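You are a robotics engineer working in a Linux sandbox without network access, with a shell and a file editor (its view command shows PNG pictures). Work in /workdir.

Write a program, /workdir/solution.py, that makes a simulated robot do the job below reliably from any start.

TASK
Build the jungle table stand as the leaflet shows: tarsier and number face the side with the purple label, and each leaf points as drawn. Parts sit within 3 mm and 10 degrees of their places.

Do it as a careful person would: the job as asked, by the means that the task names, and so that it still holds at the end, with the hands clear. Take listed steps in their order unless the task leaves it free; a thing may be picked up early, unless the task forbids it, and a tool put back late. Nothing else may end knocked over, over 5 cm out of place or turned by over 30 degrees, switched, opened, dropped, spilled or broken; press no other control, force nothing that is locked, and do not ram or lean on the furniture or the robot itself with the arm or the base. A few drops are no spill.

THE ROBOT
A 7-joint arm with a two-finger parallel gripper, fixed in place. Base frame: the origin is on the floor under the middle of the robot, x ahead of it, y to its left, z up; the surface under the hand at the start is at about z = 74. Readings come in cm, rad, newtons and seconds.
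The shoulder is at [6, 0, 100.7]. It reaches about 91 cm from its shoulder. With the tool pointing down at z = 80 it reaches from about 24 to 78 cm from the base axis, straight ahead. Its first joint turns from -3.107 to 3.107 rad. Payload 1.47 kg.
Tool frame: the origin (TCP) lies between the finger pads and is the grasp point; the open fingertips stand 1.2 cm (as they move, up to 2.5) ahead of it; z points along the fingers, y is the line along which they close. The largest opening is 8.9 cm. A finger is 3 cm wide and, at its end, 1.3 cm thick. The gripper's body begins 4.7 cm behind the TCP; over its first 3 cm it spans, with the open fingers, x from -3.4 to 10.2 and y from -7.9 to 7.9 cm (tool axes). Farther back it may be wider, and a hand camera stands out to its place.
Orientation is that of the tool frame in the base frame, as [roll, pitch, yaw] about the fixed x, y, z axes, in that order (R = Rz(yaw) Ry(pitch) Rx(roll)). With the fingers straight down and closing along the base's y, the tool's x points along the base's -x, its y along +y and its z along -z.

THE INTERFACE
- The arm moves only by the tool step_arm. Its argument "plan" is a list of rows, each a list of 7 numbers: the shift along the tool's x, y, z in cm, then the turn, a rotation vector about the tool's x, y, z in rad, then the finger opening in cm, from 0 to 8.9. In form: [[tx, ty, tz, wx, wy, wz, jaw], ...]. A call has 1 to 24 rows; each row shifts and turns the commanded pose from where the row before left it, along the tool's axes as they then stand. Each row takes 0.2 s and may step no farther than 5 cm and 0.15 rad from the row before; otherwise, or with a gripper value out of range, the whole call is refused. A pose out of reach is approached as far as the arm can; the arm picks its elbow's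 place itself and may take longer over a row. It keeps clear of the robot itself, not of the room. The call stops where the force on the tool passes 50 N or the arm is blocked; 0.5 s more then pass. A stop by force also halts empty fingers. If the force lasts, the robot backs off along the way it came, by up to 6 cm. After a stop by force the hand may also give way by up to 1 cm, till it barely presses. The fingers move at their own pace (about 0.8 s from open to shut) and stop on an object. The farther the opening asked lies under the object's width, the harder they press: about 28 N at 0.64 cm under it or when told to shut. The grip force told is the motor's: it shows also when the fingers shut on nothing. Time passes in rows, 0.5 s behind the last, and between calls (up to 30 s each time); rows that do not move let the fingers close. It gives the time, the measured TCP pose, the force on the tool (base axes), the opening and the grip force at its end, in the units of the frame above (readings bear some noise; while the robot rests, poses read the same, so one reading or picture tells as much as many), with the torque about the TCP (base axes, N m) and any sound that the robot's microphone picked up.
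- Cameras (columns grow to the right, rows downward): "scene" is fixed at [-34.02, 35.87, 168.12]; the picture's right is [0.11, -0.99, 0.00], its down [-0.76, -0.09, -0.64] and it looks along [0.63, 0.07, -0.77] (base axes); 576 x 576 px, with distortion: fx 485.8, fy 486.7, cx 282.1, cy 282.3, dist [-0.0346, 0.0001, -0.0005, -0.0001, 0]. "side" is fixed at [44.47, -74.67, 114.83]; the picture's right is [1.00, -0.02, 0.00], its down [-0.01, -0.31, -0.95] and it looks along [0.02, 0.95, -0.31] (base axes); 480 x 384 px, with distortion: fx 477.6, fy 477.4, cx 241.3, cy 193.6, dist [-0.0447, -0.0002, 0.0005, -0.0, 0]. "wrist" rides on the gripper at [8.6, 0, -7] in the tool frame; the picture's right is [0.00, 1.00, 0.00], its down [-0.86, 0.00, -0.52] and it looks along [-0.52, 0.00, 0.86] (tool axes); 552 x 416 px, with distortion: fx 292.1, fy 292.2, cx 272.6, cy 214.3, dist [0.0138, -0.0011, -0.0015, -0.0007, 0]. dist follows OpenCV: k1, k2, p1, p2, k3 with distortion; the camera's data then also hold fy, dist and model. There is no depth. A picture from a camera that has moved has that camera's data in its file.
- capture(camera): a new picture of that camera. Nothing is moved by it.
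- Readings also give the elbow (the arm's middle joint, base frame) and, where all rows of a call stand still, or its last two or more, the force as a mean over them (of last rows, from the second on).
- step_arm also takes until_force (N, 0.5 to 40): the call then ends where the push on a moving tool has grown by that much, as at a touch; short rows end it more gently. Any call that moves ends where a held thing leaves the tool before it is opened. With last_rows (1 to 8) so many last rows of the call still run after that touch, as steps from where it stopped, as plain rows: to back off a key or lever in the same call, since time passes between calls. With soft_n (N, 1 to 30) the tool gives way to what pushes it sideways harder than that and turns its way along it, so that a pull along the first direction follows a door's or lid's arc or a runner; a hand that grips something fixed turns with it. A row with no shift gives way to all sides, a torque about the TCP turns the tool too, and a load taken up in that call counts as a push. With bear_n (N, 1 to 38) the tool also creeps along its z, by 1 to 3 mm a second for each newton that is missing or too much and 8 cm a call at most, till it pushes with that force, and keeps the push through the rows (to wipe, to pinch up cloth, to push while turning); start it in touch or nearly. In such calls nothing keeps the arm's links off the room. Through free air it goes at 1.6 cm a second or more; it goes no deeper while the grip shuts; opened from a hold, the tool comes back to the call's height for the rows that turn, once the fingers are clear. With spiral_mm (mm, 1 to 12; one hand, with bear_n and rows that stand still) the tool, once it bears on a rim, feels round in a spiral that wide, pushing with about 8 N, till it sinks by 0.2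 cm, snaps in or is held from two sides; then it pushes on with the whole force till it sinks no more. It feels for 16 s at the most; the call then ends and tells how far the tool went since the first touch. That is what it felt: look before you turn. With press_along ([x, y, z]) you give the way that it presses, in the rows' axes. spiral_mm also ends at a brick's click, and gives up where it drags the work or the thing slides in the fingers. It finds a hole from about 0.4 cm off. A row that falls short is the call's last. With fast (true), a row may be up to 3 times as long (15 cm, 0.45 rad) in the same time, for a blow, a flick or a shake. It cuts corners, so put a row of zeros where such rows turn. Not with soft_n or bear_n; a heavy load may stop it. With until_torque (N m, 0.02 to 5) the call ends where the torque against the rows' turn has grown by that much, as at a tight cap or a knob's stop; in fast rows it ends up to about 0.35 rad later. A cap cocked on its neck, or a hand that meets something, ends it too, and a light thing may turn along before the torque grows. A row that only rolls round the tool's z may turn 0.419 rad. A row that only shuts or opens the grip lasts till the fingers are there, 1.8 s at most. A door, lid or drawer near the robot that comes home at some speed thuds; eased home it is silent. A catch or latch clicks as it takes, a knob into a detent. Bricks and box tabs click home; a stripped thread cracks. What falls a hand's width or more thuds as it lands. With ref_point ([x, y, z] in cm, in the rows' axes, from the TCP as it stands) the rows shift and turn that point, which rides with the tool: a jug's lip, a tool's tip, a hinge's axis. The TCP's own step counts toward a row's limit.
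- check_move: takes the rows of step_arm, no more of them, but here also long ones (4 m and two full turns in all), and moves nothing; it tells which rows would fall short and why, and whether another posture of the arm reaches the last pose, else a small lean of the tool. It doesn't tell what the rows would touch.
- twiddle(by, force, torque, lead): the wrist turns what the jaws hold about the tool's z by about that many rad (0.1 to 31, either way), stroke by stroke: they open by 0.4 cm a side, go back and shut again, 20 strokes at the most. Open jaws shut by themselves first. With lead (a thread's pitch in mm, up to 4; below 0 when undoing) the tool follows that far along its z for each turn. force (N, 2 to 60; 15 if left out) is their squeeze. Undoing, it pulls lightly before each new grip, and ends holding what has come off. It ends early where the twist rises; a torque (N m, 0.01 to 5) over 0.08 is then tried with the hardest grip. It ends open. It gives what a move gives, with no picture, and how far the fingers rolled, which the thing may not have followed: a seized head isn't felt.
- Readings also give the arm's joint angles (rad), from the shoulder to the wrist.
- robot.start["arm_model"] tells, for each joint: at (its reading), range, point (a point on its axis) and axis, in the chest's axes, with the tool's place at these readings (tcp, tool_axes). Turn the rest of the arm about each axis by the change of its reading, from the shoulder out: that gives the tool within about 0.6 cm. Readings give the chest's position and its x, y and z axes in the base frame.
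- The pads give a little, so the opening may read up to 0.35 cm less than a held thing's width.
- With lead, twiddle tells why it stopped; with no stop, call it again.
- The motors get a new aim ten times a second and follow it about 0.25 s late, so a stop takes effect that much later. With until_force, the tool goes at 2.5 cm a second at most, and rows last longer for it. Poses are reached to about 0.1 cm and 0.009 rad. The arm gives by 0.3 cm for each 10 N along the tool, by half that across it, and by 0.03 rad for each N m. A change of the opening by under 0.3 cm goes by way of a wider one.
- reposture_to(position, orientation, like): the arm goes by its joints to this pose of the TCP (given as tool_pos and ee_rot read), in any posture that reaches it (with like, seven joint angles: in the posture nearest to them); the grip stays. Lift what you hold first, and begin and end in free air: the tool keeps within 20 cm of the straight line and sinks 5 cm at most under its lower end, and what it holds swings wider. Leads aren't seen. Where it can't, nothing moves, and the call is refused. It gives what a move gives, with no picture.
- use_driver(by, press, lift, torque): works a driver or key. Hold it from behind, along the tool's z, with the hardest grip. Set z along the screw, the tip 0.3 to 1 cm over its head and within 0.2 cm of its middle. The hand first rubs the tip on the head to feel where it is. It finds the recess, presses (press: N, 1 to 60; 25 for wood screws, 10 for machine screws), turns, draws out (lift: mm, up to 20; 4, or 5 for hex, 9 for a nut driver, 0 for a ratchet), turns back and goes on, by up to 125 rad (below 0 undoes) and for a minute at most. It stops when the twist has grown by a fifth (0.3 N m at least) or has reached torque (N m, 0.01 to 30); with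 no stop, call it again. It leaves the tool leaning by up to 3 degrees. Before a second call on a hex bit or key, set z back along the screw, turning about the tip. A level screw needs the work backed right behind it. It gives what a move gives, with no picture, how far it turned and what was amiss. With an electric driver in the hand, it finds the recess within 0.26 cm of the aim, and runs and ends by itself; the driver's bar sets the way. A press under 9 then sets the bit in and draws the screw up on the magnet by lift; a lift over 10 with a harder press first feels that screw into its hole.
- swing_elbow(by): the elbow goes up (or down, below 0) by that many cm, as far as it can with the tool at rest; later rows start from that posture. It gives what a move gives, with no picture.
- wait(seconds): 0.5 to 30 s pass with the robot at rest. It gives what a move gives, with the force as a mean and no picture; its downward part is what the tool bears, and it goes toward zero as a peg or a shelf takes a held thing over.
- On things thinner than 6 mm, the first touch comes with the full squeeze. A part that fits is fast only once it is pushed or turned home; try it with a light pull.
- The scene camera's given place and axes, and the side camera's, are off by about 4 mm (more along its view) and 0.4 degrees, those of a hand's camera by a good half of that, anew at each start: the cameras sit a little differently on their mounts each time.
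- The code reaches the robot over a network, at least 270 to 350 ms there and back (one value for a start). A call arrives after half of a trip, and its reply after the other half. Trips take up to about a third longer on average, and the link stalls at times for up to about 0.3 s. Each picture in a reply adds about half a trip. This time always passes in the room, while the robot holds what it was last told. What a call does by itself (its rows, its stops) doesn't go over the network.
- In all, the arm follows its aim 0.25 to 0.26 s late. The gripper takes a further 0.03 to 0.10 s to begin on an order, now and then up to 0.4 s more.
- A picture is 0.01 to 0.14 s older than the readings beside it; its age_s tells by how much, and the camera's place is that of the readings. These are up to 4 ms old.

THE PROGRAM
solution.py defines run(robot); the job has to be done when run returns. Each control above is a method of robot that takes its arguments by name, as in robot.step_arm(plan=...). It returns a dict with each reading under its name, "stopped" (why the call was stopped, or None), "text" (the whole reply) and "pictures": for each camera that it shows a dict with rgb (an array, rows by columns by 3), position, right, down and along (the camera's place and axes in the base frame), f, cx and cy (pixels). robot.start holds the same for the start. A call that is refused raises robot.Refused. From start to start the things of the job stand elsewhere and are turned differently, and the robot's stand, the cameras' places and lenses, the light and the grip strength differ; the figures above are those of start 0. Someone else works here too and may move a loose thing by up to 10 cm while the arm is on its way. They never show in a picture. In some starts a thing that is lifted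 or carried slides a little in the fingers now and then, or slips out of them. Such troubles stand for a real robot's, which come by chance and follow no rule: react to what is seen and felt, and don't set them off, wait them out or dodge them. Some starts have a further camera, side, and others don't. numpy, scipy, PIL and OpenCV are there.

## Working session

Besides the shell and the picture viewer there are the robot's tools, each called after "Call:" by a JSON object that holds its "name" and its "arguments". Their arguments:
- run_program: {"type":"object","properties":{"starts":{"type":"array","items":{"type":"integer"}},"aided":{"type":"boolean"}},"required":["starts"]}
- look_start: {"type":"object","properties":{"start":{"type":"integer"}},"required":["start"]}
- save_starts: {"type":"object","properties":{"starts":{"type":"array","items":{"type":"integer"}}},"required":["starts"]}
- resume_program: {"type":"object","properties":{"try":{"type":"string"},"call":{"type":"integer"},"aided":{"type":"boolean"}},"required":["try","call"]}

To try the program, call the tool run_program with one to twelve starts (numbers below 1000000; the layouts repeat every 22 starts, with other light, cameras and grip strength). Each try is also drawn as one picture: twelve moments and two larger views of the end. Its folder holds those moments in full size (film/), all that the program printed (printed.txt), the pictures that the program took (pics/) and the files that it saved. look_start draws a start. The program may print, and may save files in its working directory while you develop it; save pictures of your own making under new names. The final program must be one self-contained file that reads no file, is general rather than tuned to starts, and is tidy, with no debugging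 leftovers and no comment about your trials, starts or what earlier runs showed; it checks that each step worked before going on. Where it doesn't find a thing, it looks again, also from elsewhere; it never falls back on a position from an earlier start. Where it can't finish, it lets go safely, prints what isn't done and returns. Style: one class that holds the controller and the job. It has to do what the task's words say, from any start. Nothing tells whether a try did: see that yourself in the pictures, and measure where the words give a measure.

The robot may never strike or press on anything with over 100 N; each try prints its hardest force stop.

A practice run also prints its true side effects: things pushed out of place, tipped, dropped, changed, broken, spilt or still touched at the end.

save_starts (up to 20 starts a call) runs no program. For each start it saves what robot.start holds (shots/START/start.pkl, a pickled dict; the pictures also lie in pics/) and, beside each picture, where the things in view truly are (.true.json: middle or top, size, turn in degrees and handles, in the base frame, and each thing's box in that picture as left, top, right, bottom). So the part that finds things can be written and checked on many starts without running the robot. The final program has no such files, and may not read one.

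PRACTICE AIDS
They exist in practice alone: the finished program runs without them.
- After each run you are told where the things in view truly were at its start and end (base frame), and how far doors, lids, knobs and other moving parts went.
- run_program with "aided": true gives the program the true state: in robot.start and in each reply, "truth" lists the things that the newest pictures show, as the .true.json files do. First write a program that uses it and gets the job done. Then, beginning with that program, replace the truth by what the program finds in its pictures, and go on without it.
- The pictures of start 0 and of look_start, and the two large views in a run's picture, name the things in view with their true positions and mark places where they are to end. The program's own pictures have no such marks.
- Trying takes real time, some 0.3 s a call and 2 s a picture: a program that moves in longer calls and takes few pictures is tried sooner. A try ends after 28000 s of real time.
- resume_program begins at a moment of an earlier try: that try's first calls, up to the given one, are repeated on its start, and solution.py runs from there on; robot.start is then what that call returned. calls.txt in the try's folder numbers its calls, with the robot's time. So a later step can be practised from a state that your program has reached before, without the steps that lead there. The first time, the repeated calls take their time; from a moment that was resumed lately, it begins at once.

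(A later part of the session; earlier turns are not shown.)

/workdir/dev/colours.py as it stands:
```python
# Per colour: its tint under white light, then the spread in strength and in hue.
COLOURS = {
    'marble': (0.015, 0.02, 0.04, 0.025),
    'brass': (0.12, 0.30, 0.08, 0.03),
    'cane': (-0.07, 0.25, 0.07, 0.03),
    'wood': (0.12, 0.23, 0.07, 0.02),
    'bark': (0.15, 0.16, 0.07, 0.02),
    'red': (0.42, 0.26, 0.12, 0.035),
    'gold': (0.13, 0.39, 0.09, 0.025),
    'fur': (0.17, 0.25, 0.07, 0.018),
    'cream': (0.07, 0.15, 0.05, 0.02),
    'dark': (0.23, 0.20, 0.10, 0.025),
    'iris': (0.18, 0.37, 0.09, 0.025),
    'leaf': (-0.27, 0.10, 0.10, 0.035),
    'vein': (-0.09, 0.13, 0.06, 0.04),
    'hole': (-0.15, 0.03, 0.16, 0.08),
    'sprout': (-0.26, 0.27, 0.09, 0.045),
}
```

```bash
cd /workdir && cat src/c_find.py src/d_plan.py
```

```text
# ---------------------------------------------------------------- finding things

TABLE, TABLE_DEPTH = 74.0, 69.0
LEAFLET = 42.0, 30.0
CELLS = np.stack(np.meshgrid(np.arange(-30.0, 110), np.arange(-100.0, 110), TABLE, indexing='ij'), -1)[:, :, 0]


def white_of(views):
    """The colour of the light, from the grey table."""
    rgb = np.vstack([view.rgb[::4, ::4].reshape(-1, 3) for view in views])
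    rgb = rgb[(rgb.sum(1) > 200) & (rgb.max(1) < 245)]
    tints, centre = tint(rgb), np.array([0.02, 0.06])
    for width in (0.06, 0.04, 0.025, 0.015):
        near = np.linalg.norm(tints - centre, axis=1) < width
        centre = np.median(tints[near], 0)
    return np.median(rgb[near] / rgb[near].mean(1, keepdims=True), 0)


def find_leaflet(views):
    """Points on the face of the leaning leaflet, and the cells of the table behind it, from its print."""
    sift = cv2.SIFT_create(contrastThreshold=0.03)
    marks = []
    for view in views:
        grey = view.rgb.mean(2)
        keys, codes = sift.detectAndCompute((grey * 230 / np.percentile(grey, 99)).clip(0, 255).astype(np.uint8), None)
        if len(keys) > 10:
            marks.append((view.pose[:3, 3], sight_lines(view, [key.pt for key in keys]), codes))
    points = [np.zeros((0, 3))]
    for (eye, lines, codes), (eye2, lines2, codes2) in combinations(marks, 2):
        if 8 < np.linalg.norm(eye2 - eye) < 45:
            pairs = [(a.queryIdx, a.trainIdx) for a, b in cv2.BFMatcher().knnMatch(codes, codes2, k=2)
                     if a.distance < 0.85 * b.distance]
            first, second = np.array(pairs, int).reshape(-1, 2).T
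            across = np.cross(lines[first], lines2[second])
            depth = (np.cross(eye2 - eye, lines2[second]) * across).sum(1) / ((across ** 2).sum(1) + 1e-9)
            meet = (np.abs(unit(across) @ (eye2 - eye)) < 0.5) & (depth > 10)
            points.append((eye + lines[first] * depth[:, None])[meet])
    points = np.vstack(points)
    points = points[(points[:, 2] > TABLE + 1.5) & (points[:, 2] < TABLE + 30)]
    if len(points) < 20:
        return None
    best = np.zeros(len(points), bool)
    for trio in points[np.random.default_rng(0).integers(len(points), size=(1500, 3))]:
        normal = unit(np.cross(trio[1] - trio[0], trio[2] - trio[0]))
        if 0.25 < abs(normal[2]) < 0.65:
            best = max(best, np.abs((points - trio[0]) @ normal) < 0.4, key=np.sum)
    if best.sum() < 15:
        return None
    middle = points[best].mean(0)
    normal = np.linalg.svd(points[best] - middle, full_matrices=False)[2][2]
    back = -normal * np.sign(normal[2])
    along = unit(np.cross(back, UP))
    pose = np.eye(4)
    pose[:3] = np.c_[along, back, np.cross(along, back), middle]
    spots = np.sort((points[best] - middle) @ along)
    spots = max((spots[(spots >= first) & (spots < first + LEAFLET[0])] for first in spots), key=len)
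    pose = pose @ shift((spots[0] + spots[-1]) / 2, 0, (TABLE - middle[2]) / pose[2, 2])
    half = max(LEAFLET[0] - 1.5 - (spots[-1] - spots[0]) / 2, LEAFLET[0] / 2)
    x, z = np.meshgrid(np.linspace(-half, half, 30), np.linspace(0, LEAFLET[1], 20))
    x_cell, y_cell, _ = np.moveaxis(carry(inverse(pose), CELLS), -1, 0)
    return Record(skin=carry(pose, np.c_[x.ravel(), np.full(x.size, -0.5), z.ravel()]),
                  shade=(np.abs(x_cell) < half) & (y_cell > 0))


def cell_value(grid, points):
    """What a map of the table holds at points."""
    x, y = np.moveaxis(np.round(points[..., :2] - CELLS[0, 0, :2]).astype(int), -1, 0)
    return grid[x.clip(0, grid.shape[0] - 1), y.clip(0, grid.shape[1] - 1)]


def map_table(views):
    """Maps of where the table top is and where it is bare, and points on the wall behind it."""
    seen, grey, blue = np.zeros((3, *CELLS.shape[:2]))
    for view in views:
        pixels, depth = project(view, CELLS)
        eye = view.pose[:3, 3]
        free = first_hits(eye, unit(CELLS - eye).reshape(-1, 3), view.hand).thing.reshape(seen.shape) < 0
        shown = free & in_frame(view, pixels, 2) & (depth > 5)
        rgb = pick_pixels(cv2.GaussianBlur(view.rgb, (0, 0), 1.5), pixels)
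        tints, lit = tint(rgb), rgb.mean(2) > 35
        seen += shown
        grey += shown * np.where(lit, np.linalg.norm(tints - [0.005, 0.015], axis=2) < 0.045, 0.3)
        blue += shown & lit & (tints[..., 1] < -0.04) & (np.abs(tints[..., 0] + 0.04) < 0.05)
    flat = cv2.morphologyEx(np.uint8(grey + blue > 0.55 * seen), cv2.MORPH_OPEN, np.ones((5, 5), np.uint8))
    _, labels, boxes, _ = cv2.connectedComponentsWithStats(flat)
    hull = cv2.convexHull(cv2.findNonZero(np.uint8(labels == 1 + boxes[1:, 4].argmax())))
    top = cv2.fillConvexPoly(np.zeros_like(flat), hull, 1) > 0
    corners = cv2.approxPolyDP(hull, 2, True)[:, 0, ::-1] + CELLS[0, 0, :2]
    a, b = max(zip(corners, np.roll(corners, 1, 0)),
               key=lambda side: np.linalg.norm(side[1] - side[0]) - np.linalg.norm(side[0] + side[1]))
    along = unit(np.r_[b - a, 0])
    foot = np.r_[a, 0] - along * (along[:2] @ a)
    wall = [foot + unit(foot) * TABLE_DEPTH + along * x + UP * z for x in range(-75, 76, 3) for z in range(75, 135, 3)]
    return Record(top=top, bare=top & (grey > 0.55 * seen) & (blue < 0.3 * seen), wall=np.array(wall))


FAMILIES = {('leaf', 'cane', 'sprout'): ('cane', 'leaf', 'crown'), ('red',): ('flower',), ('gold',): ('sign',),
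            ('fur', 'bark'): ('stump', 'body', 'head', 'ear')}
BRIGHT = [NAMES.index(name) for family in FAMILIES for name in family]


def likeness(view):
    """For each colour, a picture of how well each pixel has it. The last is for plain background."""
    if view.likeness is None:
        tints = tint(cv2.GaussianBlur(view.rgb, (0, 0), 0.6))
        strength = np.linalg.norm(tints, axis=2)
        maps = [(strength / np.linalg.norm(TINT[colour]) * 5 - 1.4).clip(name == 'marble', 1)
                / (1 + (unlikeness(tints, colour) / 2.6) ** 4) for colour, name in enumerate(NAMES)]
        view.likeness = np.float32([*maps, 1 - np.max([maps[colour] for colour in BRIGHT], 0)])
    return view.likeness


def stencil(shape, pose, view, others=(), step=1):
    """The colour that a shape should show at each pixel round it, and the rim of background there."""
    corners = project(view, carry(pose, shape.corners))[0]
    low, high = corners.min(0).astype(int) - 4 * step, corners.max(0).astype(int) + 5 * step
    pixels = np.stack(np.meshgrid(np.arange(low[0], high[0], step), np.arange(low[1], high[1], step)), -1)
    hit = first_hits(view.pose[:3, 3], sight_lines(view, pixels), [(shape, pose), *others])
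    own = (hit.thing == 0).reshape(pixels.shape[:2])
    grown = [cv2.dilate(np.uint8(own), np.ones((size, size), np.uint8)) > 0 for size in (3, 7)]
    labels = np.where(own, hit.colour.reshape(own.shape), -1)
    labels[grown[1] & ~grown[0] & (hit.thing < 0).reshape(own.shape)] = len(NAMES)
    return pixels, labels


def in_sight(shape, pose, view):
    pixel, depth = project(view, carry(pose, shape.middle))
    return 6 < depth < 70 and in_frame(view, pixel, 0)


def agreement(shape, pose, views, others=()):
    """How well the views show the shape's colours with background round it (0 to 1), and how much of it."""
    sums = np.full((2, 2), [0, 1e-6])
    area = 0.0
    for view in views:
        if in_sight(shape, pose, view):
            scale = project(view, carry(pose, shape.middle))[1] / view.focal[0]
            step = int(shape.radius / scale / 20) + 1
            pixels, labels = stencil(shape, pose, view, [*others, *view.hand], step)
            shown = (labels >= 0) & in_frame(view, pixels, 0)
            (x, y), labels = pixels[shown].T, labels[shown]
            values = likeness(view)[labels, y, x]
            for row, which in enumerate((labels < len(NAMES), labels == len(NAMES))):
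                sums[row] += step ** 2 * np.array([values[which].sum(), which.sum()])
            area = max(area, (labels < len(NAMES)).sum() * (step * scale) ** 2)
    inside, rim = sums[:, 0] / sums[:, 1]
    return Record(inside=inside, score=inside * (0.6 + 0.4 * rim), area=area)


def blobs(view, colours, table, least, most, known=()):
    """The patches of these colours over the table that no known thing explains."""
    mask = np.uint8(likeness(view)[[NAMES.index(colour) for colour in colours]].max(0) > 0.45)
    for shape, pose in known:
        for piece in shape.pieces if project(view, carry(pose, shape.corners))[1].min() > 2 else []:
            if piece.colour != 'marble':
                hull = cv2.convexHull(np.int32(project(view, carry(pose, piece.corners))[0]))
                cv2.polylines(cv2.fillConvexPoly(mask, hull, 0), [hull], True, 0, 5)
    y, x = np.nonzero(mask)
    if len(x):
        hidden = first_hits(view.pose[:3, 3], sight_lines(view, np.c_[x, y]), view.hand).thing >= 0
        mask[y, x] = cell_value(table.top, on_level(view, np.c_[x, y], TABLE)) & ~hidden
    mask = cv2.morphologyEx(mask, cv2.MORPH_CLOSE, np.ones((3, 3), np.uint8))
    _, _, boxes, middles = cv2.connectedComponentsWithStats(mask)
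    points = on_level(view, middles[1:], TABLE + 2) if len(boxes) > 1 else np.zeros((0, 3))
    scales = np.linalg.norm(points - view.pose[:3, 3], axis=1) / view.focal[0]
    return [Record(pixel=pixel, point=point, scale=scale, span=sizes[2:4].max(), area=sizes[4] * scale ** 2)
            for pixel, point, scale, sizes in zip(middles[1:], points, scales, boxes[1:])
            if least < sizes[4] * scale ** 2 < most and scale < 0.22]


def try_poses(kind, rests, view, blob, floor):
    """The best places in a patch of colour for a part, resting in each of the given ways."""
    shape = shape_of(kind)
    step = int(shape.radius / blob.scale / 14) + 1
    slack = int(blob.span * 0.45 / step) + 2
    found = []
    for rest in rests:
        middle = carry(rest, shape.middle)
        level = floor + middle[2]
        pose = shift(*on_level(view, blob.pixel, level)[0] - middle) @ rest
        pixels, labels = stencil(shape, pose, view, step=step)
        x, y = (pixels[0, 0, k] + step * np.arange(-slack, labels.shape[1 - k] + slack) for k in (0, 1))
        window = np.ix_(y.clip(0, view.rgb.shape[0] - 1), x.clip(0, view.rgb.shape[1] - 1))
        shown = np.float32(in_frame(view, np.stack(np.meshgrid(x, y), -1), 0))
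        sums = {label: cv2.matchTemplate(likeness(view)[label][window] * shown, np.float32(labels == label), cv2.TM_CCORR)
                for label in np.unique(labels[labels >= 0])}
        rim = sums.pop(len(NAMES)) / (labels == len(NAMES)).sum()
        score = sum(sums.values()) / ((labels >= 0) & (labels < len(NAMES))).sum() * (0.4 + 0.6 * rim)
        best = np.array(np.unravel_index(score.argmax(), score.shape)[::-1])
        place = on_level(view, blob.pixel + (best - slack) * step, level)[0]
        found.append(Record(kind=kind, score=score.max(), pose=shift(*place - middle) @ rest))
    return found


def levelled(pose):
    return shift(*pose[:2, 3], TABLE) @ turn(z=heading(pose))


def find_plinth(views, table):
    """The plinth's pose, from the pattern of its five brass pegs."""
    shape = shape_of('plinth')
    pegs = np.array([piece.middle[:2] for piece in shape.pieces[1:]]) @ [1, 1j]
    guesses = []
    for view in views:
        spots = [blob.pixel for blob in blobs(view, ('brass', 'gold'), table, 0.1, 3.5)]
        spots = on_level(view, spots, TABLE + 3.1)[:, :2] @ [1, 1j] if spots else []
        for (a, b), (i, j) in product(permutations(spots, 2), combinations(range(5), 2)):
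            if abs(abs(b - a) - abs(pegs[j] - pegs[i])) < 0.5 and abs(b - a) > 7:
                spin = np.exp(1j * np.angle((b - a) / (pegs[j] - pegs[i])))
                origin = (a + b - spin * (pegs[i] + pegs[j])) / 2
                gaps = np.abs((origin + spin * pegs)[:, None] - spots).min(1)
                guesses.append((np.exp(-(gaps / 0.7) ** 2).sum(),
                                shift(origin.real, origin.imag, TABLE) @ turn(z=np.angle(spin))))
    tried = []
    for votes, pose in sorted(guesses, key=lambda guess: -guess[0]):
        if votes > 2.3 and len(tried) < 5 and all(np.abs(pose - other.start).max() > 0.8 for other in tried):
            near = [view for view in views if in_sight(shape, pose, view)]
            result = fit(shape, pose, near, [0.5, 0.5, 0.3, 0.005, 0.005, 0.05])
            tried.append(Record(start=pose, pose=result.pose,
                                score=result.match * agreement(shape_of('pegs'), result.pose, near).score))
    best = max(tried, key=lambda guess: guess.score, default=None)
    return levelled(best.pose) if best and best.score > 0.08 else None


def refine(kind, pose, views, others=()):
    """Fits a loose part to the views, and scores it by its colours and its edges."""
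    shape = shape_of(kind)
    near = [view for view in views if in_sight(shape, pose, view)]
    lean = 0.2 if kind == 'leaf' or tilt_of(pose) > 0.05 else 0.03
    result = fit(shape, pose, near, [0.7, 0.7, 0.3, lean, lean, 0.3], others, reaches=(8, 6, 4, 3, 2, 2))
    seen = agreement(shape, result.pose, near, others)
    return Record(kind=kind, pose=result.pose, area=seen.area,
                  score=seen.score * min(1, 0.2 + 1.3 * result.match) * min(1, seen.area / 1.5))


def middle_of(thing):
    return carry(thing.pose, shape_of(thing.kind).middle)


def apart(one, two):
    return np.linalg.norm((middle_of(one) - middle_of(two))[:2])


def solids_of(things):
    return [(shape_of(thing.kind), thing.pose) for thing in things]


def find_parts(views, table, kinds, known, lying):
    """What may be parts of these kinds beside the known things: the best first, and no two in one place."""
    sure, unsure = [], []
    for view, (colours, family) in product(views, FAMILIES.items()):
        for blob in blobs(view, colours, table, 0.9, 60, solids_of(known + sure)) if set(family) & set(kinds) else []:
            spot = on_level(view, blob.pixel, TABLE + 3.5)[0]
            on_plinth = any(thing.kind == 'plinth' and (np.abs(carry(inverse(thing.pose), spot)[:2]) < [11, 5.5]).all()
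                            for thing in known)
            floors = [TABLE + 0.25, TABLE + 2.2] if lying and on_plinth else [TABLE + 0.25]
            guesses = [guess for kind, floor in product(family, floors)
                       if kind in kinds and blob.area > 0.22 * shape_of(kind).radius ** 2
                       for guess in try_poses(kind, rests_of(kind, lying), view, blob, floor) if guess.score > 0.35]
            guesses = sorted(guesses, key=lambda guess: -guess.score)[:8 if lying else 3]
            tried = [refine(guess.kind, guess.pose, views, solids_of(known + sure)) for guess in guesses]
            if tried:
                best = max(tried, key=lambda guess: guess.score)
                (sure if best.score > 0.62 else unsure).append(best)
    found = []
    for guess in sorted(sure + unsure, key=lambda guess: -guess.score):
        if (guess.score > 0.3 and cell_value(table.top, middle_of(guess))
                and all(apart(guess, other) > 2 for other in known + found if other.kind != 'plinth')):
            found.append(guess)
    return found
# ---------------------------------------------------------------- room for the hand and the arm

SHOULDER = np.array([6.0, 0.0, 100.7])
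UPPER_ARM, FOREARM, STRETCH = 29.8, 35.1, 63.9
WIDE = 8.9
FINGERS_DOWN = turn(x=np.pi)
CAMERA = shift(8.6, 0, -7) @ turn(y=-0.5435) @ turn(z=np.pi / 2)


def fingertip(gap):
    """How far the fingers reach beyond the tool's origin."""
    return np.sqrt(5.5 ** 2 - (gap / 2 - 0.85) ** 2) - 3


@lru_cache(None)
def hand_boxes(gap):
    """The hand as boxes in the tool frame, each by two far corners. The first six are the fingers."""
    tip, y = fingertip(gap), gap / 2
    finger = np.array([[[-1.55, y, tip - 2.5], [1.55, y + 1.35, tip]],
                       [[-1.55, y, tip - 4.6], [1.55, y + 2.0, tip - 2.5]],
                       [[-1.9, y - 0.3, -10], [1.9, y + 3.5, tip - 4.6]]])
    return np.vstack([finger, np.sort(finger * [1, -1, 1], axis=1),
                      [[[-3.5, -3.9, -15], [3.5, 3.9, -4.7]], [[6.3, -2.7, -11.5], [11.5, 2.7, -5.2]],
                       [[3.0, -2.0, -15], [9.0, 2.0, -9]], [[-4.8, -4.8, -30], [4.8, 4.8, -13]]]])


@lru_cache(None)
def finger_shape(gap):
    return build([('hand', box(*corners.T.ravel())) for corners in hand_boxes(gap)[:6]])


def lowest(tools, boxes):
    """How low each box of the hand comes at these tool poses."""
    slopes = tools[..., None, None, 2, :3]
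    return (boxes * slopes).min(-2).sum(-1) + tools[..., None, 2, 3]


def bearing(point):
    return np.arctan2(point[1] - SHOULDER[1], point[0] - SHOULDER[0])


def to_polar(pose):
    """A tool pose as bearing, distance, height, two leans and its roll from the bearing."""
    way = bearing(pose[:3, 3])
    local = turn(z=-way) @ pose
    lean = unit(np.cross(-UP, local[:3, 2])) * np.arccos(np.clip(-local[2, 2], -1, 1))
    roll = heading(turn(*-lean) @ local @ FINGERS_DOWN)
    return np.array([way, np.linalg.norm((pose[:3, 3] - SHOULDER)[:2]), pose[2, 3], *lean[:2], roll])


def from_polar(way, distance, height, lean_x, lean_y, roll):
    return (shift(*SHOULDER[:2], height) @ turn(z=way) @ shift(distance)
            @ turn(lean_x, lean_y) @ turn(z=roll) @ FINGERS_DOWN)


def arm_for(tools):
    """Where elbow and wrist are, from the shoulder, with the elbow up; and whether the arm can stand so."""
    def dot(a, b):
        return (a * b).sum(-1, keepdims=True)

    side, axis, place = tools[..., :3, 0], tools[..., :3, 2], tools[..., :3, 3] - SHOULDER
    back = place - 24.7 * axis
    sideways = unit(np.cross(UP, back))
    out = level = unit(np.cross(axis, sideways))
    for _ in range(2):
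        wrist = back - 7.6 * out
        span = np.sqrt(dot(wrist, wrist))
        ahead = ((UPPER_ARM ** 2 - FOREARM ** 2 + span ** 2) / (2 * span)).clip(-UPPER_ARM, UPPER_ARM)
        elbow = unit(wrist) * ahead + unit(np.cross(wrist, sideways)) * np.sqrt(UPPER_ARM ** 2 - ahead ** 2)
        across = unit(wrist - elbow) - axis * dot(unit(wrist - elbow), axis)
        out = unit(across + level * (0.4 - dot(across, level)).clip(0))
    roll = np.arccos(np.minimum(dot(side, out), dot(side, level)).clip(-1, 1))[..., 0]
    nearest = np.min([np.linalg.norm(point[..., :2], axis=-1) for point in (place - 3 * side, place + 11 * side, back)], 0)
    span = span[..., 0]
    return Record(elbow=elbow, wrist=wrist, back=back, span=span, roll=roll,
                  can=(span > 19) & (span < STRETCH) & (roll < 2.8) & (nearest > 15))


def joints_for(pose):
    """Roughly the joint angles, with the elbow up, for a tool that leans straight outward."""
    arm = arm_for(pose)
    way, _, _, _, lean, roll = to_polar(pose)
    links = carry(turn(z=-way), [arm.elbow, arm.wrist - arm.elbow])
    upper, fore = np.arctan2(links[:, 0], links[:, 2])
    return np.array([way, upper - 0.177, 0, fore - upper + 0.4, 0, np.pi - fore - 0.223 + lean, -roll])


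def within_reach(pose):
    """The pose, drawn in toward the shoulder if the arm would not reach it."""
    wrist = arm_for(pose).wrist
    excess = np.linalg.norm(wrist[:2]) - np.sqrt(max((STRETCH + 0.2) ** 2 - wrist[2] ** 2, 0))
    return shift(*-unit(wrist[:2]) * max(excess, 0)) @ pose


def arc(start, goal, pace):
    """Poses on an arc round the shoulder, along which the wrist never rolls through its stop."""
    here = to_polar(start)
    change = to_polar(goal) - here
    length = np.linalg.norm([change[0] * (here[1] + max(change[1], 0)), change[1], change[2]])
    angle = abs(change[0] + change[5]) + np.linalg.norm(change[3:5]) + abs(change[0]) / 2
    count = int(max(length / pace, angle / 0.14)) + 1
    return [within_reach(from_polar(*here + change * (k + 1) / count)) for k in range(count)]


def rows_for(start, poses, jaw, pace):
    """Rows of step_arm that lead through the poses in straight lines."""
    rows = []
    for goal in poses:
        change = np.r_[(goal - start)[:3, 3], rotation_of(goal @ inverse(start))]
        count = int(max(np.linalg.norm(change[:3]) / pace, np.linalg.norm(change[3:]) / 0.145)) + 1
        for _ in range(count):
            end = nudge(start, change / count, start[:3, 3])
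            step = inverse(start) @ end
            rows.append(Record(numbers=np.r_[step[:3, 3], rotation_of(step), jaw].tolist(), end=end))
            start = end
    return rows


def clearance(tool, boxes, cloud):
    """How near the hand or the forearm comes to any of the points."""
    local = carry(inverse(tool), cloud)
    local = local[(np.abs(local - [1, 0, -10]) < [15, 12, 24]).all(1)]
    outside = np.maximum(boxes[:, :1] - local, local - boxes[:, 1:]).clip(0)
    least = np.sqrt((outside ** 2).sum(2).min(initial=16))
    arm = arm_for(tool)
    high = cloud[cloud[:, 2] > SHOULDER[2] + min(arm.wrist[2], arm.back[2]) - 11] - SHOULDER
    for start, end in ((arm.elbow, arm.wrist), (arm.wrist, arm.back)):
        share = ((high - start) @ (end - start) / np.sum((end - start) ** 2)).clip(0, 1)
        least = min(least, np.linalg.norm(high - start - np.outer(share, end - start), axis=1).min(initial=20) - 7.5)
    return least


def headroom(tool, boxes, cloud):
    """The least clearance on the way straight up from a pose."""
    return min(clearance(within_reach(raised(tool, lift)), boxes, cloud) for lift in (0, 2, 4.5, 8, 13))


def lookouts(point, near, floor):
    """Tool poses that have the point in the middle of the picture, with their costs and directions of view."""
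    poses, costs = [], []
    for lean, roll, back in product(np.radians([0, 20, 40, 55, 70]), np.radians(range(-150, 151, 30)), (0, 3, 6, 10, 15, 21)):
        turned = turn(z=bearing(point)) @ turn(y=-lean) @ turn(z=roll) @ FINGERS_DOWN
        poses.append(shift(*point - carry(turned @ CAMERA, UP * (near + back))) @ turned)
        costs.append(lean + 0.12 * back + 0.12 * abs(roll))
    poses, costs = np.array(poses), np.array(costs)
    arm, sights = arm_for(poses), (poses @ CAMERA)[:, :3, 2]
    can = arm.can & (arm.span < STRETCH - 1) & (lowest(poses, hand_boxes(WIDE)).min(1) > floor)
    return poses[can], (costs + 4 * (sights[:, 2] + 0.88).clip(0) + 2 * (-sights[:, 2] - 0.88).clip(0))[can], sights[can]


# ---------------------------------------------------------------- grips

def hold(height, width, depth, axes, cost=0.0, span=0.0):
    """A place to grip: its height on the part's axis, its width, how far past it the tips should go,
    the headings of the closing line in degrees, and how far it spreads to both sides."""
    return Record(height=height, width=width, depth=depth, axes=np.radians(axes), cost=cost, span=span)


# The places where the fingers square a part up as they close.
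SQUARE, FACES, SIDES = range(0, 360, 90), (90, 270), (0, 180)
HOLDS = {
    'cane': [hold(6.5, 1.0, 1.15, SQUARE)],
    'stump': [hold(3.15, 1.0, 0.65, SQUARE)],
    'body': [hold(4.95, 1.0, 0.65, SQUARE)],
    'head': [hold(4.55, 0.6, 0.42, FACES, 0, 1.3), hold(2.2, 5.7, 1.0, SIDES, 3)],
    'ear': [hold(1.5, 1.25, 0.7, FACES)],
    'flower': [hold(2.1, 2.8, 0.9, range(30, 360, 60))],
    'leaf': [hold(0.65, 2.7, 0.5, FACES), hold(0.65, 2.7, 0.5, (70, 110, 250, 290), 1)],
    'sign': [hold(5.6, 0.8, 1.0, FACES), hold(5.3, 4.8, 0.8, SIDES, 3)],
    'crown': [hold(5.0, 3.7, 1.2, range(45, 360, 90))],
}


def grip_set(rows):
    """Grips as arrays, from rows of (the tool's pose on the part, width, cost)."""
    poses, widths, costs = (np.array(column) for column in zip(*rows))
    return Record(pose=poses, width=widths, cost=costs, boxes=np.array([hand_boxes(opening(w)) for w in widths]))


def opening(width):
    return round(min(width + 1.2, WIDE), 1)


@lru_cache(None)
def fine_rows(kind):
    """The grips on a standing part's holds in which the fingers touch it nowhere else."""
    rows = []
    for place in HOLDS[kind]:
        for axis, pitch in product(place.axes, np.radians(range(-70, 71, 10))):
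            frame = shift(z=place.height) @ turn(z=axis + np.pi / 2) @ FINGERS_DOWN @ turn(y=pitch)
            x, y, z = carry(inverse(frame), skin_of(kind)).T
            for aside in (0.0,) if place.span else (0.0, -0.55, 0.55, -1.1, 1.1):
                in_the_way = (np.abs(y) > place.width / 2 + 0.08) & (np.abs(x - aside) < 1.7)
                deepest = min(place.depth, z[in_the_way].min(initial=9) - 0.12, z.min() + 6.5)
                for depth in np.arange(deepest, 0.2 + place.span * abs(np.sin(pitch)), -0.25):
                    cost = place.cost + 0.6 * abs(aside) + 2 * (1 - depth / place.depth) + 1.5 * abs(pitch)
                    rows.append((frame @ shift(aside, 0, depth - fingertip(place.width)), place.width, cost))
    return rows


def rough_rows(part):
    """Grips on a part, however it lies, between two of its places that face each other on a level line."""
    skin, middle = carry(part.pose, skin_of(part.kind)), middle_of(part)
    lead = part.pose[:2, 2 if tilt_of(part.pose) > 0.7 else 0]
    pace, rows = shape_of(part.kind).radius / 6, []
    for way in np.arctan2(lead[1], lead[0]) + np.radians(range(0, 180, 15)):
        level = shift(*middle) @ turn(z=way) @ FINGERS_DOWN
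        x, y, z = carry(inverse(level), skin).T
        thick = np.where(np.hypot(x - x[:, None], z - z[:, None]) < 0.4, np.abs(y - y[:, None]), 0).max(1)
        for pitch in np.radians(range(-70, 71, 10)):
            frame = level @ turn(y=pitch)
            x, y, z = carry(inverse(frame), skin).T
            aside, tip = (grid.reshape(-1, 1) for grid in np.meshgrid(
                np.arange(x.min() - 1, x.max() + 1, pace), np.arange(z.min() + 0.5, z.min() + 6.5, min(pace, 0.4))))
            clear = tip * np.cos(pitch) - aside * np.sin(pitch) + 1.55 * abs(np.sin(pitch)) < middle[2] - skin[:, 2].min()
            aside, tip = aside[clear, None], tip[clear, None]
            covered = [(np.abs(x - lift * np.sin(pitch) - aside) < 1.8) & (z + lift * np.cos(pitch) < tip + 0.2)
                       for lift in (0, 1.5, 3, 5)]
            low, high = np.where(covered[0], y, 9).min(1), np.where(covered[0], y, -9).max(1)
            width, centre = high - low, (high + low) / 2
            swept = np.where(np.any(covered, 0), np.abs(y - centre[:, None]), 0).max(1)
            firm = np.minimum(1.55 - np.abs(x - aside), tip - z).clip(max=1.2) - 0.15 * np.hypot(x, z)
            firm = np.where(thick > width[:, None] - 0.17, firm, -9).max(1)
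            good = np.flatnonzero((firm > 0.15) & (width > 0.7) & (width < 7.5) & (swept < width / 2 + 0.3))
            for k, flip in product(good, spins(2)):
                grip = frame @ shift(aside[k, 0], centre[k], tip[k, 0] - fingertip(width[k])) @ flip
                rows.append((inverse(part.pose) @ grip, width[k], 3.4 - 2 * firm[k] + 0.1 * width[k]))
    return rows


def judge(grips, pose, floor, cloud):
    """What each grip costs on a part at this pose: a quick share for all, and a slow one on demand."""
    tools = pose @ grips.pose
    arm, above = arm_for(tools), arm_for(raised(tools, 4))
    low = lowest(tools, grips.boxes) - floor
    tips, rest = low[:, [0, 3]].min(1), low[:, [2, 5, 6, 7, 8, 9]].min(1)
    lean = np.arccos(np.clip(-tools[:, 2, 2], -1, 1))
    can = arm.can & above.can & (tips > 0.1) & (rest > 1.6) & (lean < 1.35)
    cost = (lean ** 2 + 0.8 * (1 - tips).clip(0) + 0.15 * (above.span - 60).clip(0) + 0.1 * arm.roll
            + 1.5 * (arm.roll - 2.4).clip(0))
    near = cloud[np.linalg.norm((cloud - pose[:3, 3])[:, :2], axis=1) < 45]

    @lru_cache(None)
    def crowding(k):
        if clearance(tools[k], grips.boxes[k], near) < 0.25:
            return np.inf
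        least = headroom(tools[k], grips.boxes[k], near)
        return 1.5 * max(1.6 - least, 0) ** 2 if least > 0.25 else np.inf

    return Record(pose=pose, cost=np.where(can, cost, np.inf), crowding=crowding)


ANYWHERE = Record(pose=None, cost=0, crowding=lambda k: 0)


def best_grip(grips, source, goals, limit=np.inf):
    """The cheapest grip that suits both the place where a part is and one of the places to go to."""
    costs = np.array([grips.cost + source.cost + goal.cost for goal in goals] or [grips.cost + np.inf]).T
    best = None
    for k in np.argsort(costs.min(1))[:4000]:
        if costs[k].min() >= limit:
            break
        for g in np.argsort(costs[k])[:8]:
            cost = costs[k, g] + source.crowding(k)
            if cost < limit and cost + goals[g].crowding(k) < limit:
                limit = cost + goals[g].crowding(k)
                best = Record(pose=grips.pose[k], width=grips.width[k], cost=limit, goal=goals[g].pose)
    return best
```

```bash
cd /workdir && cat dev/dbg.py dev/make.py dev/show.py dev/ed.py dev/lib.py; ls runs dev
```

```text
import pickle, time, traceback
np.set_printoptions(precision=2, suppress=True, linewidth=160)
_fit = fit
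LAST = []
def fit(shape, pose, views, *a, **k):
    r = _fit(shape, pose, views, *a, **k); LAST.append(r); del LAST[:-4]; return r
def d6(a, b):
    d = inverse(a) @ b
    return f'{d[:3,3]} {np.degrees(rotation_of(d)).round(1)}'
class Dbg(StandBuilder):
    log = []; n = 0; clock = 0
    def say(s, *a): print(f'[{s.clock:.0f}s p{s.n}]', *a)
    def note(s, reply, aim=None):
        s.clock = reply['clock']; s.force = np.array(reply['ft_force']); s.reply = reply
        if reply['stopped'] and not getattr(s, 'quiet', 0): s.say('STOP', reply['stopped'][:70], s.force, reply['tool_pos'])
        if 'sound' in reply['text'].lower() or 'heard' in reply['text'].lower(): s.say('SOUND', reply['text'][-200:])
        return super().note(reply, aim)
    def look(s):
        v = super().look(); s.n += 1; v.n = s.n
        s.log.append(dict(n=s.n, jpg=cv2.imencode('.png', np.uint8((v.rgb * np.float32(s.white)).round().clip(0, 255)))[1], pose=v.pose, tool=v.tool, gap=s.gap, white=s.white, mount=s.mount,
                          focal=v.focal, centre=v.centre, lens=v.lens, things=[(t.kind, t.pose) for t in s.things()], seated=s.seated,
                          held=(s.held.kind, s.held.pose) if s.held else None))
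        return v
    def survey(s):
        super().survey()
        s.say('mount', d6(np.eye(4), s.mount), 'plinth', s.plinth[:3, 3], round(np.degrees(heading(s.plinth)), 1))
        s.say('parts', ' '.join(f'{p.kind}{p.score:.2f}@{p.pose[0,3]:.0f},{p.pose[1,3]:.0f}' for p in s.loose))
    def do_step(s, step):
        s.say('=====', step.name); return super().do_step(step)
    def measure(s, part):
        r = super().measure(part); s.say('measured', r.kind, f'{r.score:.2f}', r.pose[:3, 3], f'yaw {np.degrees(heading(r.pose)):.0f} tilt {np.degrees(tilt_of(r.pose)):.0f}', 'loose', len(s.loose)); return r
    def pick(s, part, grip):
        g = part.pose @ grip.pose
        s.say('grip', f'w{grip.width} cost {grip.cost:.2f}', grip.pose[:3, 3], f'pitch {np.degrees(np.pi - tilt_of(grip.pose)):.0f}', 'q', np.array(s.joints))
        super().pick(part, grip)
    def set_jaw(s, w):
        super().set_jaw(w)
        if w == 0: s.say('gap', s.gap, s.reply['finger_force'])
    def set_down(s, pose):
        s.say('set down', pose[:3, 3], f'tilt {np.degrees(tilt_of(pose)):.0f}'); return super().set_down(pose)
    def measure_held(s, view):
        old = s.held.pose; del LAST[:]
        try: return super().measure_held(view)
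        finally: s.say('held', ' | '.join(f'{d6(view.tool @ old, r.pose)} m{r.match:.2f}' for r in LAST), 'gap', s.gap)
    def find_seat(s, step, views, others=()):
        old = s.plinth; del LAST[:]
        try: r = super().find_seat(step, views, others)
        finally: s.say('stand', d6(old, LAST[0].pose), ' '.join(f'm{x.match:.2f}' for x in LAST))
        if step.on: s.say('  seat', d6(s.plinth @ drawn_place(step.name), r))
        return r
    def feel_bump(s):
        super().feel_bump(); s.say('bump', s.load.ravel(), carry(inverse(s.tool), s.bumps[-8:].mean(0)) if len(s.bumps) else None)
    def move_aside(s, part, depth=0):
        s.say('aside', part.kind, depth); return super().move_aside(part, depth)
    def review(s, views):
        old = list(s.loose); super().review(views)
        for tag, a, b in (('gone', old, s.loose), ('new', s.loose, old)):
            for p in a:
                if all(p is not q for q in b): s.say(tag, p.kind, f'{p.score:.2f}', p.pose[:3, 3], f'tilt {np.degrees(tilt_of(p.pose)):.0f}')
    def press(s, seat):
        s.quiet = 1
        try: r = super().press(seat)
        finally: s.quiet = 0
        s.say(f'press left {r:.2f}', (s.tool @ s.held.pose - seat)[:2, 3], s.force); return r
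    def check(s, step, views):
        r = super().check(step, views); s.say('check', d6(s.plinth @ drawn_place(step.name), r.pose), f'm{r.match:.2f}', r.there, r.home); return r
class Timed:
    Refused = None
    def __init__(s, r): s.r = r; s.start = r.start; s.t = {}
    def __getattr__(s, n):
        f = getattr(s.r, n)
        def g(**k):
            t = time.time(); r = f(**k); s.t[n] = s.t.get(n, 0) + time.time() - t; return r
        return g
def run(robot):
    t0 = time.time(); robot = Timed(robot)
    s = Dbg(robot)
    try: s.work()
    except Exception: traceback.print_exc(); print(traceback.format_exc())
    s.say('END', len(s.seated), 'cpu', round(time.process_time()), 'wall', round(time.time() - t0), {k: round(v) for k, v in robot.t.items()})
    pickle.dump(dict(log=s.log, table=s.table, room=s.room), open('log.pkl', 'wb'))
import sys,glob,os; sys.path.insert(0,'/workdir/dev')
import shapes
s='\n\n'.join(open(f).read() for f in sorted(glob.glob('/workdir/src/*.py')))
s=s.replace('#SHAPES\n',shapes.alltext()).replace('#COLOURS\n',open('/workdir/dev/colours.py').read())
for a in sys.argv[1:]: s+='\n\n'+open(f'/workdir/dev/{a}.py').read()
compile(s,'solution.py','exec'); open('/workdir/solution.py','w').write(s); print(s.count('\n'),'lines')
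from lib import *
def loadlog(run):
    d=pickle.load(open(glob.glob(f'/workdir/runs/{run}*/log.pkl')[0],'rb')); V={}
    for l in d['log']:
        v=Record(rgb=cv2.imdecode(l['jpg'],1).astype(np.float32)/np.float32(d['log'][-1]['white']),pose=l['pose'],likeness=None,focal=l['focal'],centre=l['centre'],lens=l['lens'],tool=l['tool'],l=l)
        v.hand=[(finger_shape(round(l['gap'],1)),l['tool'])]; V[l['n']]=v
    return V,d
def overlay(v,items,scale=1.0,crop=None):
    im=gain(v.rgb,min(3,215/np.percentile(v.rgb.max(2),90)))
    x0,y0,x1,y1=crop or (0,0,552,416)
    im=cv2.resize(im[y0:y1,x0:x1],None,fx=scale,fy=scale,interpolation=cv2.INTER_CUBIC)
    for i,(sh,pose) in enumerate(items):
        if not in_sight(sh,pose,v): continue
        l=outline(sh,pose,v,items[:i]+items[i+1:])
        for u in (project(v,carry(pose,l.local))[0]-[x0,y0]+.5)*scale-.5: cv2.circle(im,(int(round(u[0]*8)),int(round(u[1]*8))),5,(0,255,255),-1,cv2.LINE_AA,3)
    cv2.putText(im,str(v.l['n']),(4,18),0,.6,(255,255,0),2)
    return im
def items_of(v):
    it=[(shape_of(k),p) for k,p in v.l['things']]
    if v.l['held']: it.append((shape_of(v.l['held'][0]),v.tool@v.l['held'][1]))
    return it
if __name__=='__main__':
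    V,d=loadlog(sys.argv[1]); ns=eval(sys.argv[2]); mode=sys.argv[3] if len(sys.argv)>3 else 'c'
    kw=dict(scale=1.8,crop=(156,110,396,380)) if 'c' in mode else {}
    sheet([overlay(V[n],[] if 'n' in mode else items_of(V[n]),**kw) for n in ns],min(len(ns),3),'/workdir/v/a.jpg')
s=p=None
def load(q):
    global s,p; p='/workdir/'+q; s=open(p).read()
def save(): open(p,'w').write(s)
def rep(a,b):
    global s
    assert s.count(a)>=1,a
    s=s.replace(a,b); save()
def between(a,b,new):
    global s
    i=s.index(a); j=s.index(b,i) if b else len(s); s=s[:i]+new+s[j:]; save()
import sys,os,pickle,json,glob,time; sys.path.insert(0,'/workdir/dev')
import shapes
def source(parts=('a_geo','b_vis')):
    s='\n\n'.join(open(f'/workdir/src/{p}.py').read() for p in parts)
    return s.replace('#SHAPES\n',shapes.alltext()).replace('#COLOURS\n',open('/workdir/dev/colours.py').read())
_parts=[os.path.basename(f)[:-3] for f in sorted(glob.glob('/workdir/src/*.py'))]
_src=source(_parts); open('/tmp/whole.py','w').write(_src)
exec(compile(_src,'/tmp/whole.py','exec'))
from sheet import sheet,gain
KIND={'marble plinth':'plinth','bamboo cane':'cane','bamboo leaf':'leaf','leaf crown':'crown','number sign':'sign','tree stump':'stump','tarsier body':'body','tarsier head':'head','tarsier ear':'ear','flower':'flower'}
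OFF={'leaf':(3.3,0),'body':(0,0.55),'head':(0,-0.2)}
def truth_pose(t):
    k=KIND[t['name']]; o=OFF.get(k,(0,0))
    return k,shift(*t['centre'])@turn(z=np.radians(t['yaw']))@turn(y=np.radians(t['tilt']) if k=='leaf' else 0)@shift(-o[0],-o[1],-t['size'][2]/2)
def draw(view,items,half=None,scale=3,centre=None):
    im=gain(view.rgb,min(3,200/np.percentile(view.rgb.max(2),95)))
    if centre is None: centre=project(view,carry(items[0][1],items[0][0].middle))[0]
    if half is None: half=int(items[0][0].radius*300/project(view,items[0][1][:3,3])[1])+8; scale=150/half
    M=np.array([[-scale,0,(centre[0]+half)*scale],[0,-scale,(centre[1]+half)*scale]])
    n=int(round(2*half*scale)); im=cv2.warpAffine(im,M,(n,n),flags=cv2.INTER_CUBIC)
    im=gain(im,min(3,220/max(1,np.percentile(im.max(2),92))))
    for i,(sh,pose) in enumerate(items):
        l=outline(sh,pose,view,items[:i]+items[i+1:])
        for u in project(view,carry(pose,l.local))[0]@M[:,:2].T+M[:,2]: cv2.circle(im,(int(round(u[0]*8)),int(round(u[1]*8))),7,(0,255,255),-1,cv2.LINE_AA,3)
    return im
def grey_white(rgb):
    p=rgb.reshape(-1,3).astype(np.float32); t=tint(p)
    m=(p.sum(1)>200)&(p.max(1)<245)&(abs(t[:,0]-0.02)<0.05)&(t[:,1]>0)&(t[:,1]<0.14)
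    w=np.median(p[m]/p[m].mean(1,keepdims=True),0) if m.sum()>500 else np.array([1.08,1,0.88])
    return w
dev:
ba.pkl
base0.py
base1.py
cam.py
colours.py
data.py
dbg.py
ed.py
fitshape.py
fitted.json
lib.py
make.py
shapes.py
sheet.py
show.py
showfit.py
t1.py
t10.py
t11.py
t12.py
t13.py
t14.py
t2.py
t3.py
t4.py
t5.py
t6.py
t7.py
t8.py
t9.py
x_move.py
x_survey.py

runs:
002_start1
004_start1
005_start1
006_start1
007_start1
008_start1
009_start1
010_start1
010_start10
010_start4
011_start1
011_start4
012_start21
013_start21
014_start21
015_start21
016_start0
016_start1
016_start10
016_start11
016_start2
016_start3
016_start4
016_start5
016_start6
016_start7
016_start8
016_start9
017_start1
018_start1
018_start2
018_start5
018_start6
```

```bash
cd /workdir && python3 dev/make.py dbg
```

```text
1660 lines
```

Call:
{"name": "run_program", "arguments": {"starts": [1,5]}}

```text
start 1: the program ran to its end; ended at 278 s after 116 calls; force stops 0; side effects: none; picture: runs/019_start1/film.png
truly, at the start (base frame, cm): marble plinth middle [40.6, -4.5, 75.8], turned -3.0 degrees; bamboo cane middle [60.5, 37.4, 77.9], turned -93.0 degrees; bamboo cane middle [65.1, -5.9, 77.9], turned 87.0 degrees; bamboo cane middle [54.8, 39.5, 77.9], turned 5.0 degrees; bamboo cane middle [52.2, -20.0, 77.9], turned 137.0 degrees; bamboo cane middle [49.8, -15.0, 77.9], turned -68.0 degrees; bamboo leaf middle [51.2, 24.2, 76.0], turned -117.0 degrees; bamboo leaf middle [42.0, 24.7, 75.9], turned -90.0 degrees; bamboo leaf middle [34.0, 24.7, 75.9], turned -90.0 degrees; leaf crown middle [48.5, 9.0, 77.6], turned -154.0 degrees; number sign middle [69.4, -24.9, 77.8], turned -32.0 degrees; tree stump middle [51.1, -35.0, 76.4], turned 159.0 degrees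; tarsier body middle [69.5, -48.0, 76.8], turned -87.0 degrees; tarsier head middle [59.4, -18.6, 76.4], turned -14.0 degrees; tarsier ear middle [71.2, -13.8, 75.5], turned -116.0 degrees; tarsier ear middle [45.6, -19.5, 75.5], turned -5.0 degrees
truly, at the end (base frame, cm): marble plinth middle [40.6, -4.5, 75.8], turned -3.0 degrees; bamboo cane middle [60.5, 37.4, 77.9], turned -93.0 degrees; bamboo cane middle [65.1, -5.9, 77.9], turned 87.0 degrees; bamboo cane middle [54.8, 39.5, 77.9], turned 5.0 degrees; bamboo cane middle [52.2, -20.0, 77.9], turned 137.0 degrees; bamboo cane middle [49.8, -15.0, 77.9], turned -68.0 degrees; bamboo leaf middle [51.2, 24.2, 76.0], turned -117.0 degrees; bamboo leaf middle [42.0, 24.7, 75.9], turned -90.0 degrees; bamboo leaf middle [34.0, 24.7, 75.9], turned -90.0 degrees; leaf crown middle [48.5, 9.0, 77.6], turned -154.0 degrees; number sign middle [69.4, -24.9, 77.8], turned -32.0 degrees; tree stump middle [40.6, -3.4, 78.1], turned 178.0 degrees; tarsier body middle [69.5, -48.0, 76.8], turned -87.0 degrees; tarsier head middle [59.4, -18.6, 76.4], turned -14.0 degrees; tarsier ear middle [71.2, -13.8, 75.5], turned -116.0 degrees; tarsier ear middle [45.6, -19.5, 75.5], turned -5.0 degrees
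7] pitch 0 q [-0.21 -0.21 -0.27  2.56 -0.08  0.79 -1.43]
[243s p33] gap 2.77 27.3
[250s p34] held [-0.    0.01  0.  ] [-0.6  0.3 -0.1] m0.68 | [-0.01 -0.    0.  ] [-0.9  0.3 -0.1] m0.67 gap 2.77
[250s p34] stand [ 0.02 -0.04 -0.01] [ 0.2  0.  -0. ] m0.50
[255s p34] press left 0.02 [0.05 0.03] [-0.5  0.1 -0.7]
[258s p35] check [ 0.01 -0.02 -0.06] [ 0.2 -0.  -0.3] m0.83 True True
[258s p35] ===== right flower
[277s p37] measured flower 0.74 [ 62.08 -59.25  73.96] yaw 56 tilt 1 loose 15
[277s p37] aside flower 0
Traceback (most recent call last):
  File "solution.py", line 1657, in run
    try: s.work()
         ~~~~~~^^
  File "solution.py", line 1565, in work
    self.do_step(step)
    ~~~~~~~~~~~~^^^^^^
  File "solution.py", line 1608, in do_step
    s.say('=====', step.name); return super().do_step(step)
                                      ~~~~~~~~~~~~~~~^^^^^^
  File "solution.py", line 1543, in do_step
    return self.move_aside(part)
           ~~~~~~~~~~~~~~~^^^^^^
  File "solution.py", line 1633, in move_aside
    s.say('aside', part.kind, depth); return super().move_aside(part, depth)
                                             ~~~~~~~~~~~~~~~~~~^^^^^^^^^^^^^
  File "solution.py", line 1468, in move_aside
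    grips = grip_set(rough_rows(part) + fine_rows(part.kind) * (tilt < 0.7))
                                        ~~~~~~~~~~~~~~~~~~~~~^~~~~~~~~~~~~~
TypeError: can't multiply sequence by non-int of type 'numpy.bool'
Traceback (most recent call last):
  File "solution.py", line 1657, in run
    try: s.work()
         ~~~~~~^^
  File "solution.py", line 1565, in work
    self.do_step(step)
    ~~~~~~~~~~~~^^^^^^
  File "solution.py", line 1608, in do_step
    s.say('=====', step.name); return super().do_step(step)
                                      ~~~~~~~~~~~~~~~^^^^^^
  File "solution.py", line 1543, in do_step
    return self.move_aside(part)
           ~~~~~~~~~~~~~~~^^^^^^
  File "solution.py", line 1633, in move_aside
    s.say('aside', part.kind, depth); return super().move_aside(part, depth)
                                             ~~~~~~~~~~~~~~~~~~^^^^^^^^^^^^^
  File "solution.py", line 1468, in move_aside
    grips = grip_set(rough_rows(part) + fine_rows(part.kind) * (tilt < 0.7))
                                        ~~~~~~~~~~~~~~~~~~~~~^~~~~~~~~~~~~~
TypeError: can't multiply sequence by non-int of type 'numpy.bool'

[277s p37] END 2 cpu 66 wall 299 {'reposture_to': 1, 'step_arm': 138, 'capture': 62, 'swing_elbow': 33}

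start 5: the program ran to its end; ended at 347 s after 144 calls; force stops 0; side effects: none; picture: runs/019_start5/film.png
truly, at the start (base frame, cm): marble plinth middle [38.5, 33.6, 75.8], turned -45.0 degrees; bamboo cane middle [14.3, 54.4, 78.4], turned -179.0 degrees; bamboo cane middle [21.4, 65.7, 78.4], turned 168.0 degrees; bamboo cane middle [53.4, 34.0, 77.9], turned 8.0 degrees; bamboo cane middle [46.3, 49.0, 77.9], turned -83.0 degrees; bamboo cane middle [-1.2, 46.9, 77.9], turned 108.0 degrees; bamboo leaf middle [30.0, 55.0, 75.1], turned -57.0 degrees; bamboo leaf middle [13.5, 74.1, 74.6], turned 56.0 degrees; bamboo leaf middle [6.6, 48.6, 75.9], turned -45.0 degrees; leaf crown middle [20.2, 47.9, 77.6], turned 57.0 degrees; number sign middle [60.0, 3.4, 78.3], turned -76.0 degrees; tree stump middle [33.0, 17.6, 75.9], turned -74.0 degrees; tarsier body middle [82.8, 8.7, 76.8], turned 63.0 degrees; tarsier head middle [70.1, 18.7, 76.9], turned -17.0 degrees; tarsier ear middle [56.4, 22.0, 76.0], turned 127.0 degrees; tarsier ear middle [42.3, 42.4, 75.5], turned 170.0 degrees
truly, at the end (base frame, cm): marble plinth middle [38.6, 33.6, 75.8], turned -45.0 degrees; bamboo cane middle [14.3, 54.4, 78.4], turned -179.0 degrees; bamboo cane middle [21.4, 65.7, 78.4], turned 168.0 degrees; bamboo cane middle [53.4, 34.0, 77.9], turned 8.0 degrees; bamboo cane middle [46.3, 49.0, 77.9], turned -83.0 degrees; bamboo cane middle [-1.2, 46.9, 77.9], turned 108.0 degrees; bamboo leaf middle [30.0, 55.0, 75.1], turned -57.0 degrees; bamboo leaf middle [13.5, 74.1, 74.6], turned 56.0 degrees; bamboo leaf middle [6.6, 48.6, 75.9], turned -45.0 degrees; leaf crown middle [20.2, 47.9, 77.6], turned 57.0 degrees; number sign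 middle [60.0, 3.4, 78.3], turned -76.0 degrees; tree stump middle [39.4, 34.4, 78.1], turned -45.0 degrees; tarsier body middle [82.8, 8.7, 76.8], turned 63.0 degrees; tarsier head middle [70.1, 18.7, 76.9], turned -17.0 degrees; tarsier ear middle [56.4, 22.0, 76.0], turned 127.0 degrees; tarsier ear middle [42.3, 42.4, 75.5], turned 170.0 degrees
0.04  0.03  0.02] [0.2 0.1 0.2] m0.53
[320s p43] press left 1.02 [-0.02 -0.  ] [ 1.2 -0.3 -0.7]
[322s p44] held [-0.03 -0.01  0.01] [-0.2  0.6  0.2] m0.69 | [ 0.03 -0.01  0.09] [-0.4  1.3  0.2] m0.72 gap 2.75
[322s p44] stand [-0.01 -0.01  0.02] [0.2 0.1 0. ] m0.53
[329s p44] press left -0.05 [-0.01  0.02] [ 0.3 -0.5  0.6]
[332s p45] check [ 0.01 -0.01  0.01] [ 0.2  0.2 -0.4] m0.85 True True
[332s p45] ===== body
[346s p47] measured body 0.52 [83.27  8.38 74.02] yaw 63 tilt 0 loose 14
[346s p47] aside body 0
Traceback (most recent call last):
  File "solution.py", line 1657, in run
    try: s.work()
         ~~~~~~^^
  File "solution.py", line 1565, in work
    self.do_step(step)
    ~~~~~~~~~~~~^^^^^^
  File "solution.py", line 1608, in do_step
    s.say('=====', step.name); return super().do_step(step)
                                      ~~~~~~~~~~~~~~~^^^^^^
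  File "solution.py", line 1543, in do_step
    return self.move_aside(part)
           ~~~~~~~~~~~~~~~^^^^^^
  File "solution.py", line 1633, in move_aside
    s.say('aside', part.kind, depth); return super().move_aside(part, depth)
                                             ~~~~~~~~~~~~~~~~~~^^^^^^^^^^^^^
  File "solution.py", line 1468, in move_aside
    grips = grip_set(rough_rows(part) + fine_rows(part.kind) * (tilt < 0.7))
                                        ~~~~~~~~~~~~~~~~~~~~~^~~~~~~~~~~~~~
TypeError: can't multiply sequence by non-int of type 'numpy.bool'
Traceback (most recent call last):
  File "solution.py", line 1657, in run
    try: s.work()
         ~~~~~~^^
  File "solution.py", line 1565, in work
    self.do_step(step)
    ~~~~~~~~~~~~^^^^^^
  File "solution.py", line 1608, in do_step
    s.say('=====', step.name); return super().do_step(step)
                                      ~~~~~~~~~~~~~~~^^^^^^
  File "solution.py", line 1543, in do_step
    return self.move_aside(part)
           ~~~~~~~~~~~~~~~^^^^^^
  File "solution.py", line 1633, in move_aside
    s.say('aside', part.kind, depth); return super().move_aside(part, depth)
                                             ~~~~~~~~~~~~~~~~~~^^^^^^^^^^^^^
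  File "solution.py", line 1468, in move_aside
    grips = grip_set(rough_rows(part) + fine_rows(part.kind) * (tilt < 0.7))
                                        ~~~~~~~~~~~~~~~~~~~~~^~~~~~~~~~~~~~
TypeError: can't multiply sequence by non-int of type 'numpy.bool'

[346s p47] END 3 cpu 115 wall 406 {'reposture_to': 2, 'step_arm': 202, 'capture': 78, 'swing_elbow': 11}
```

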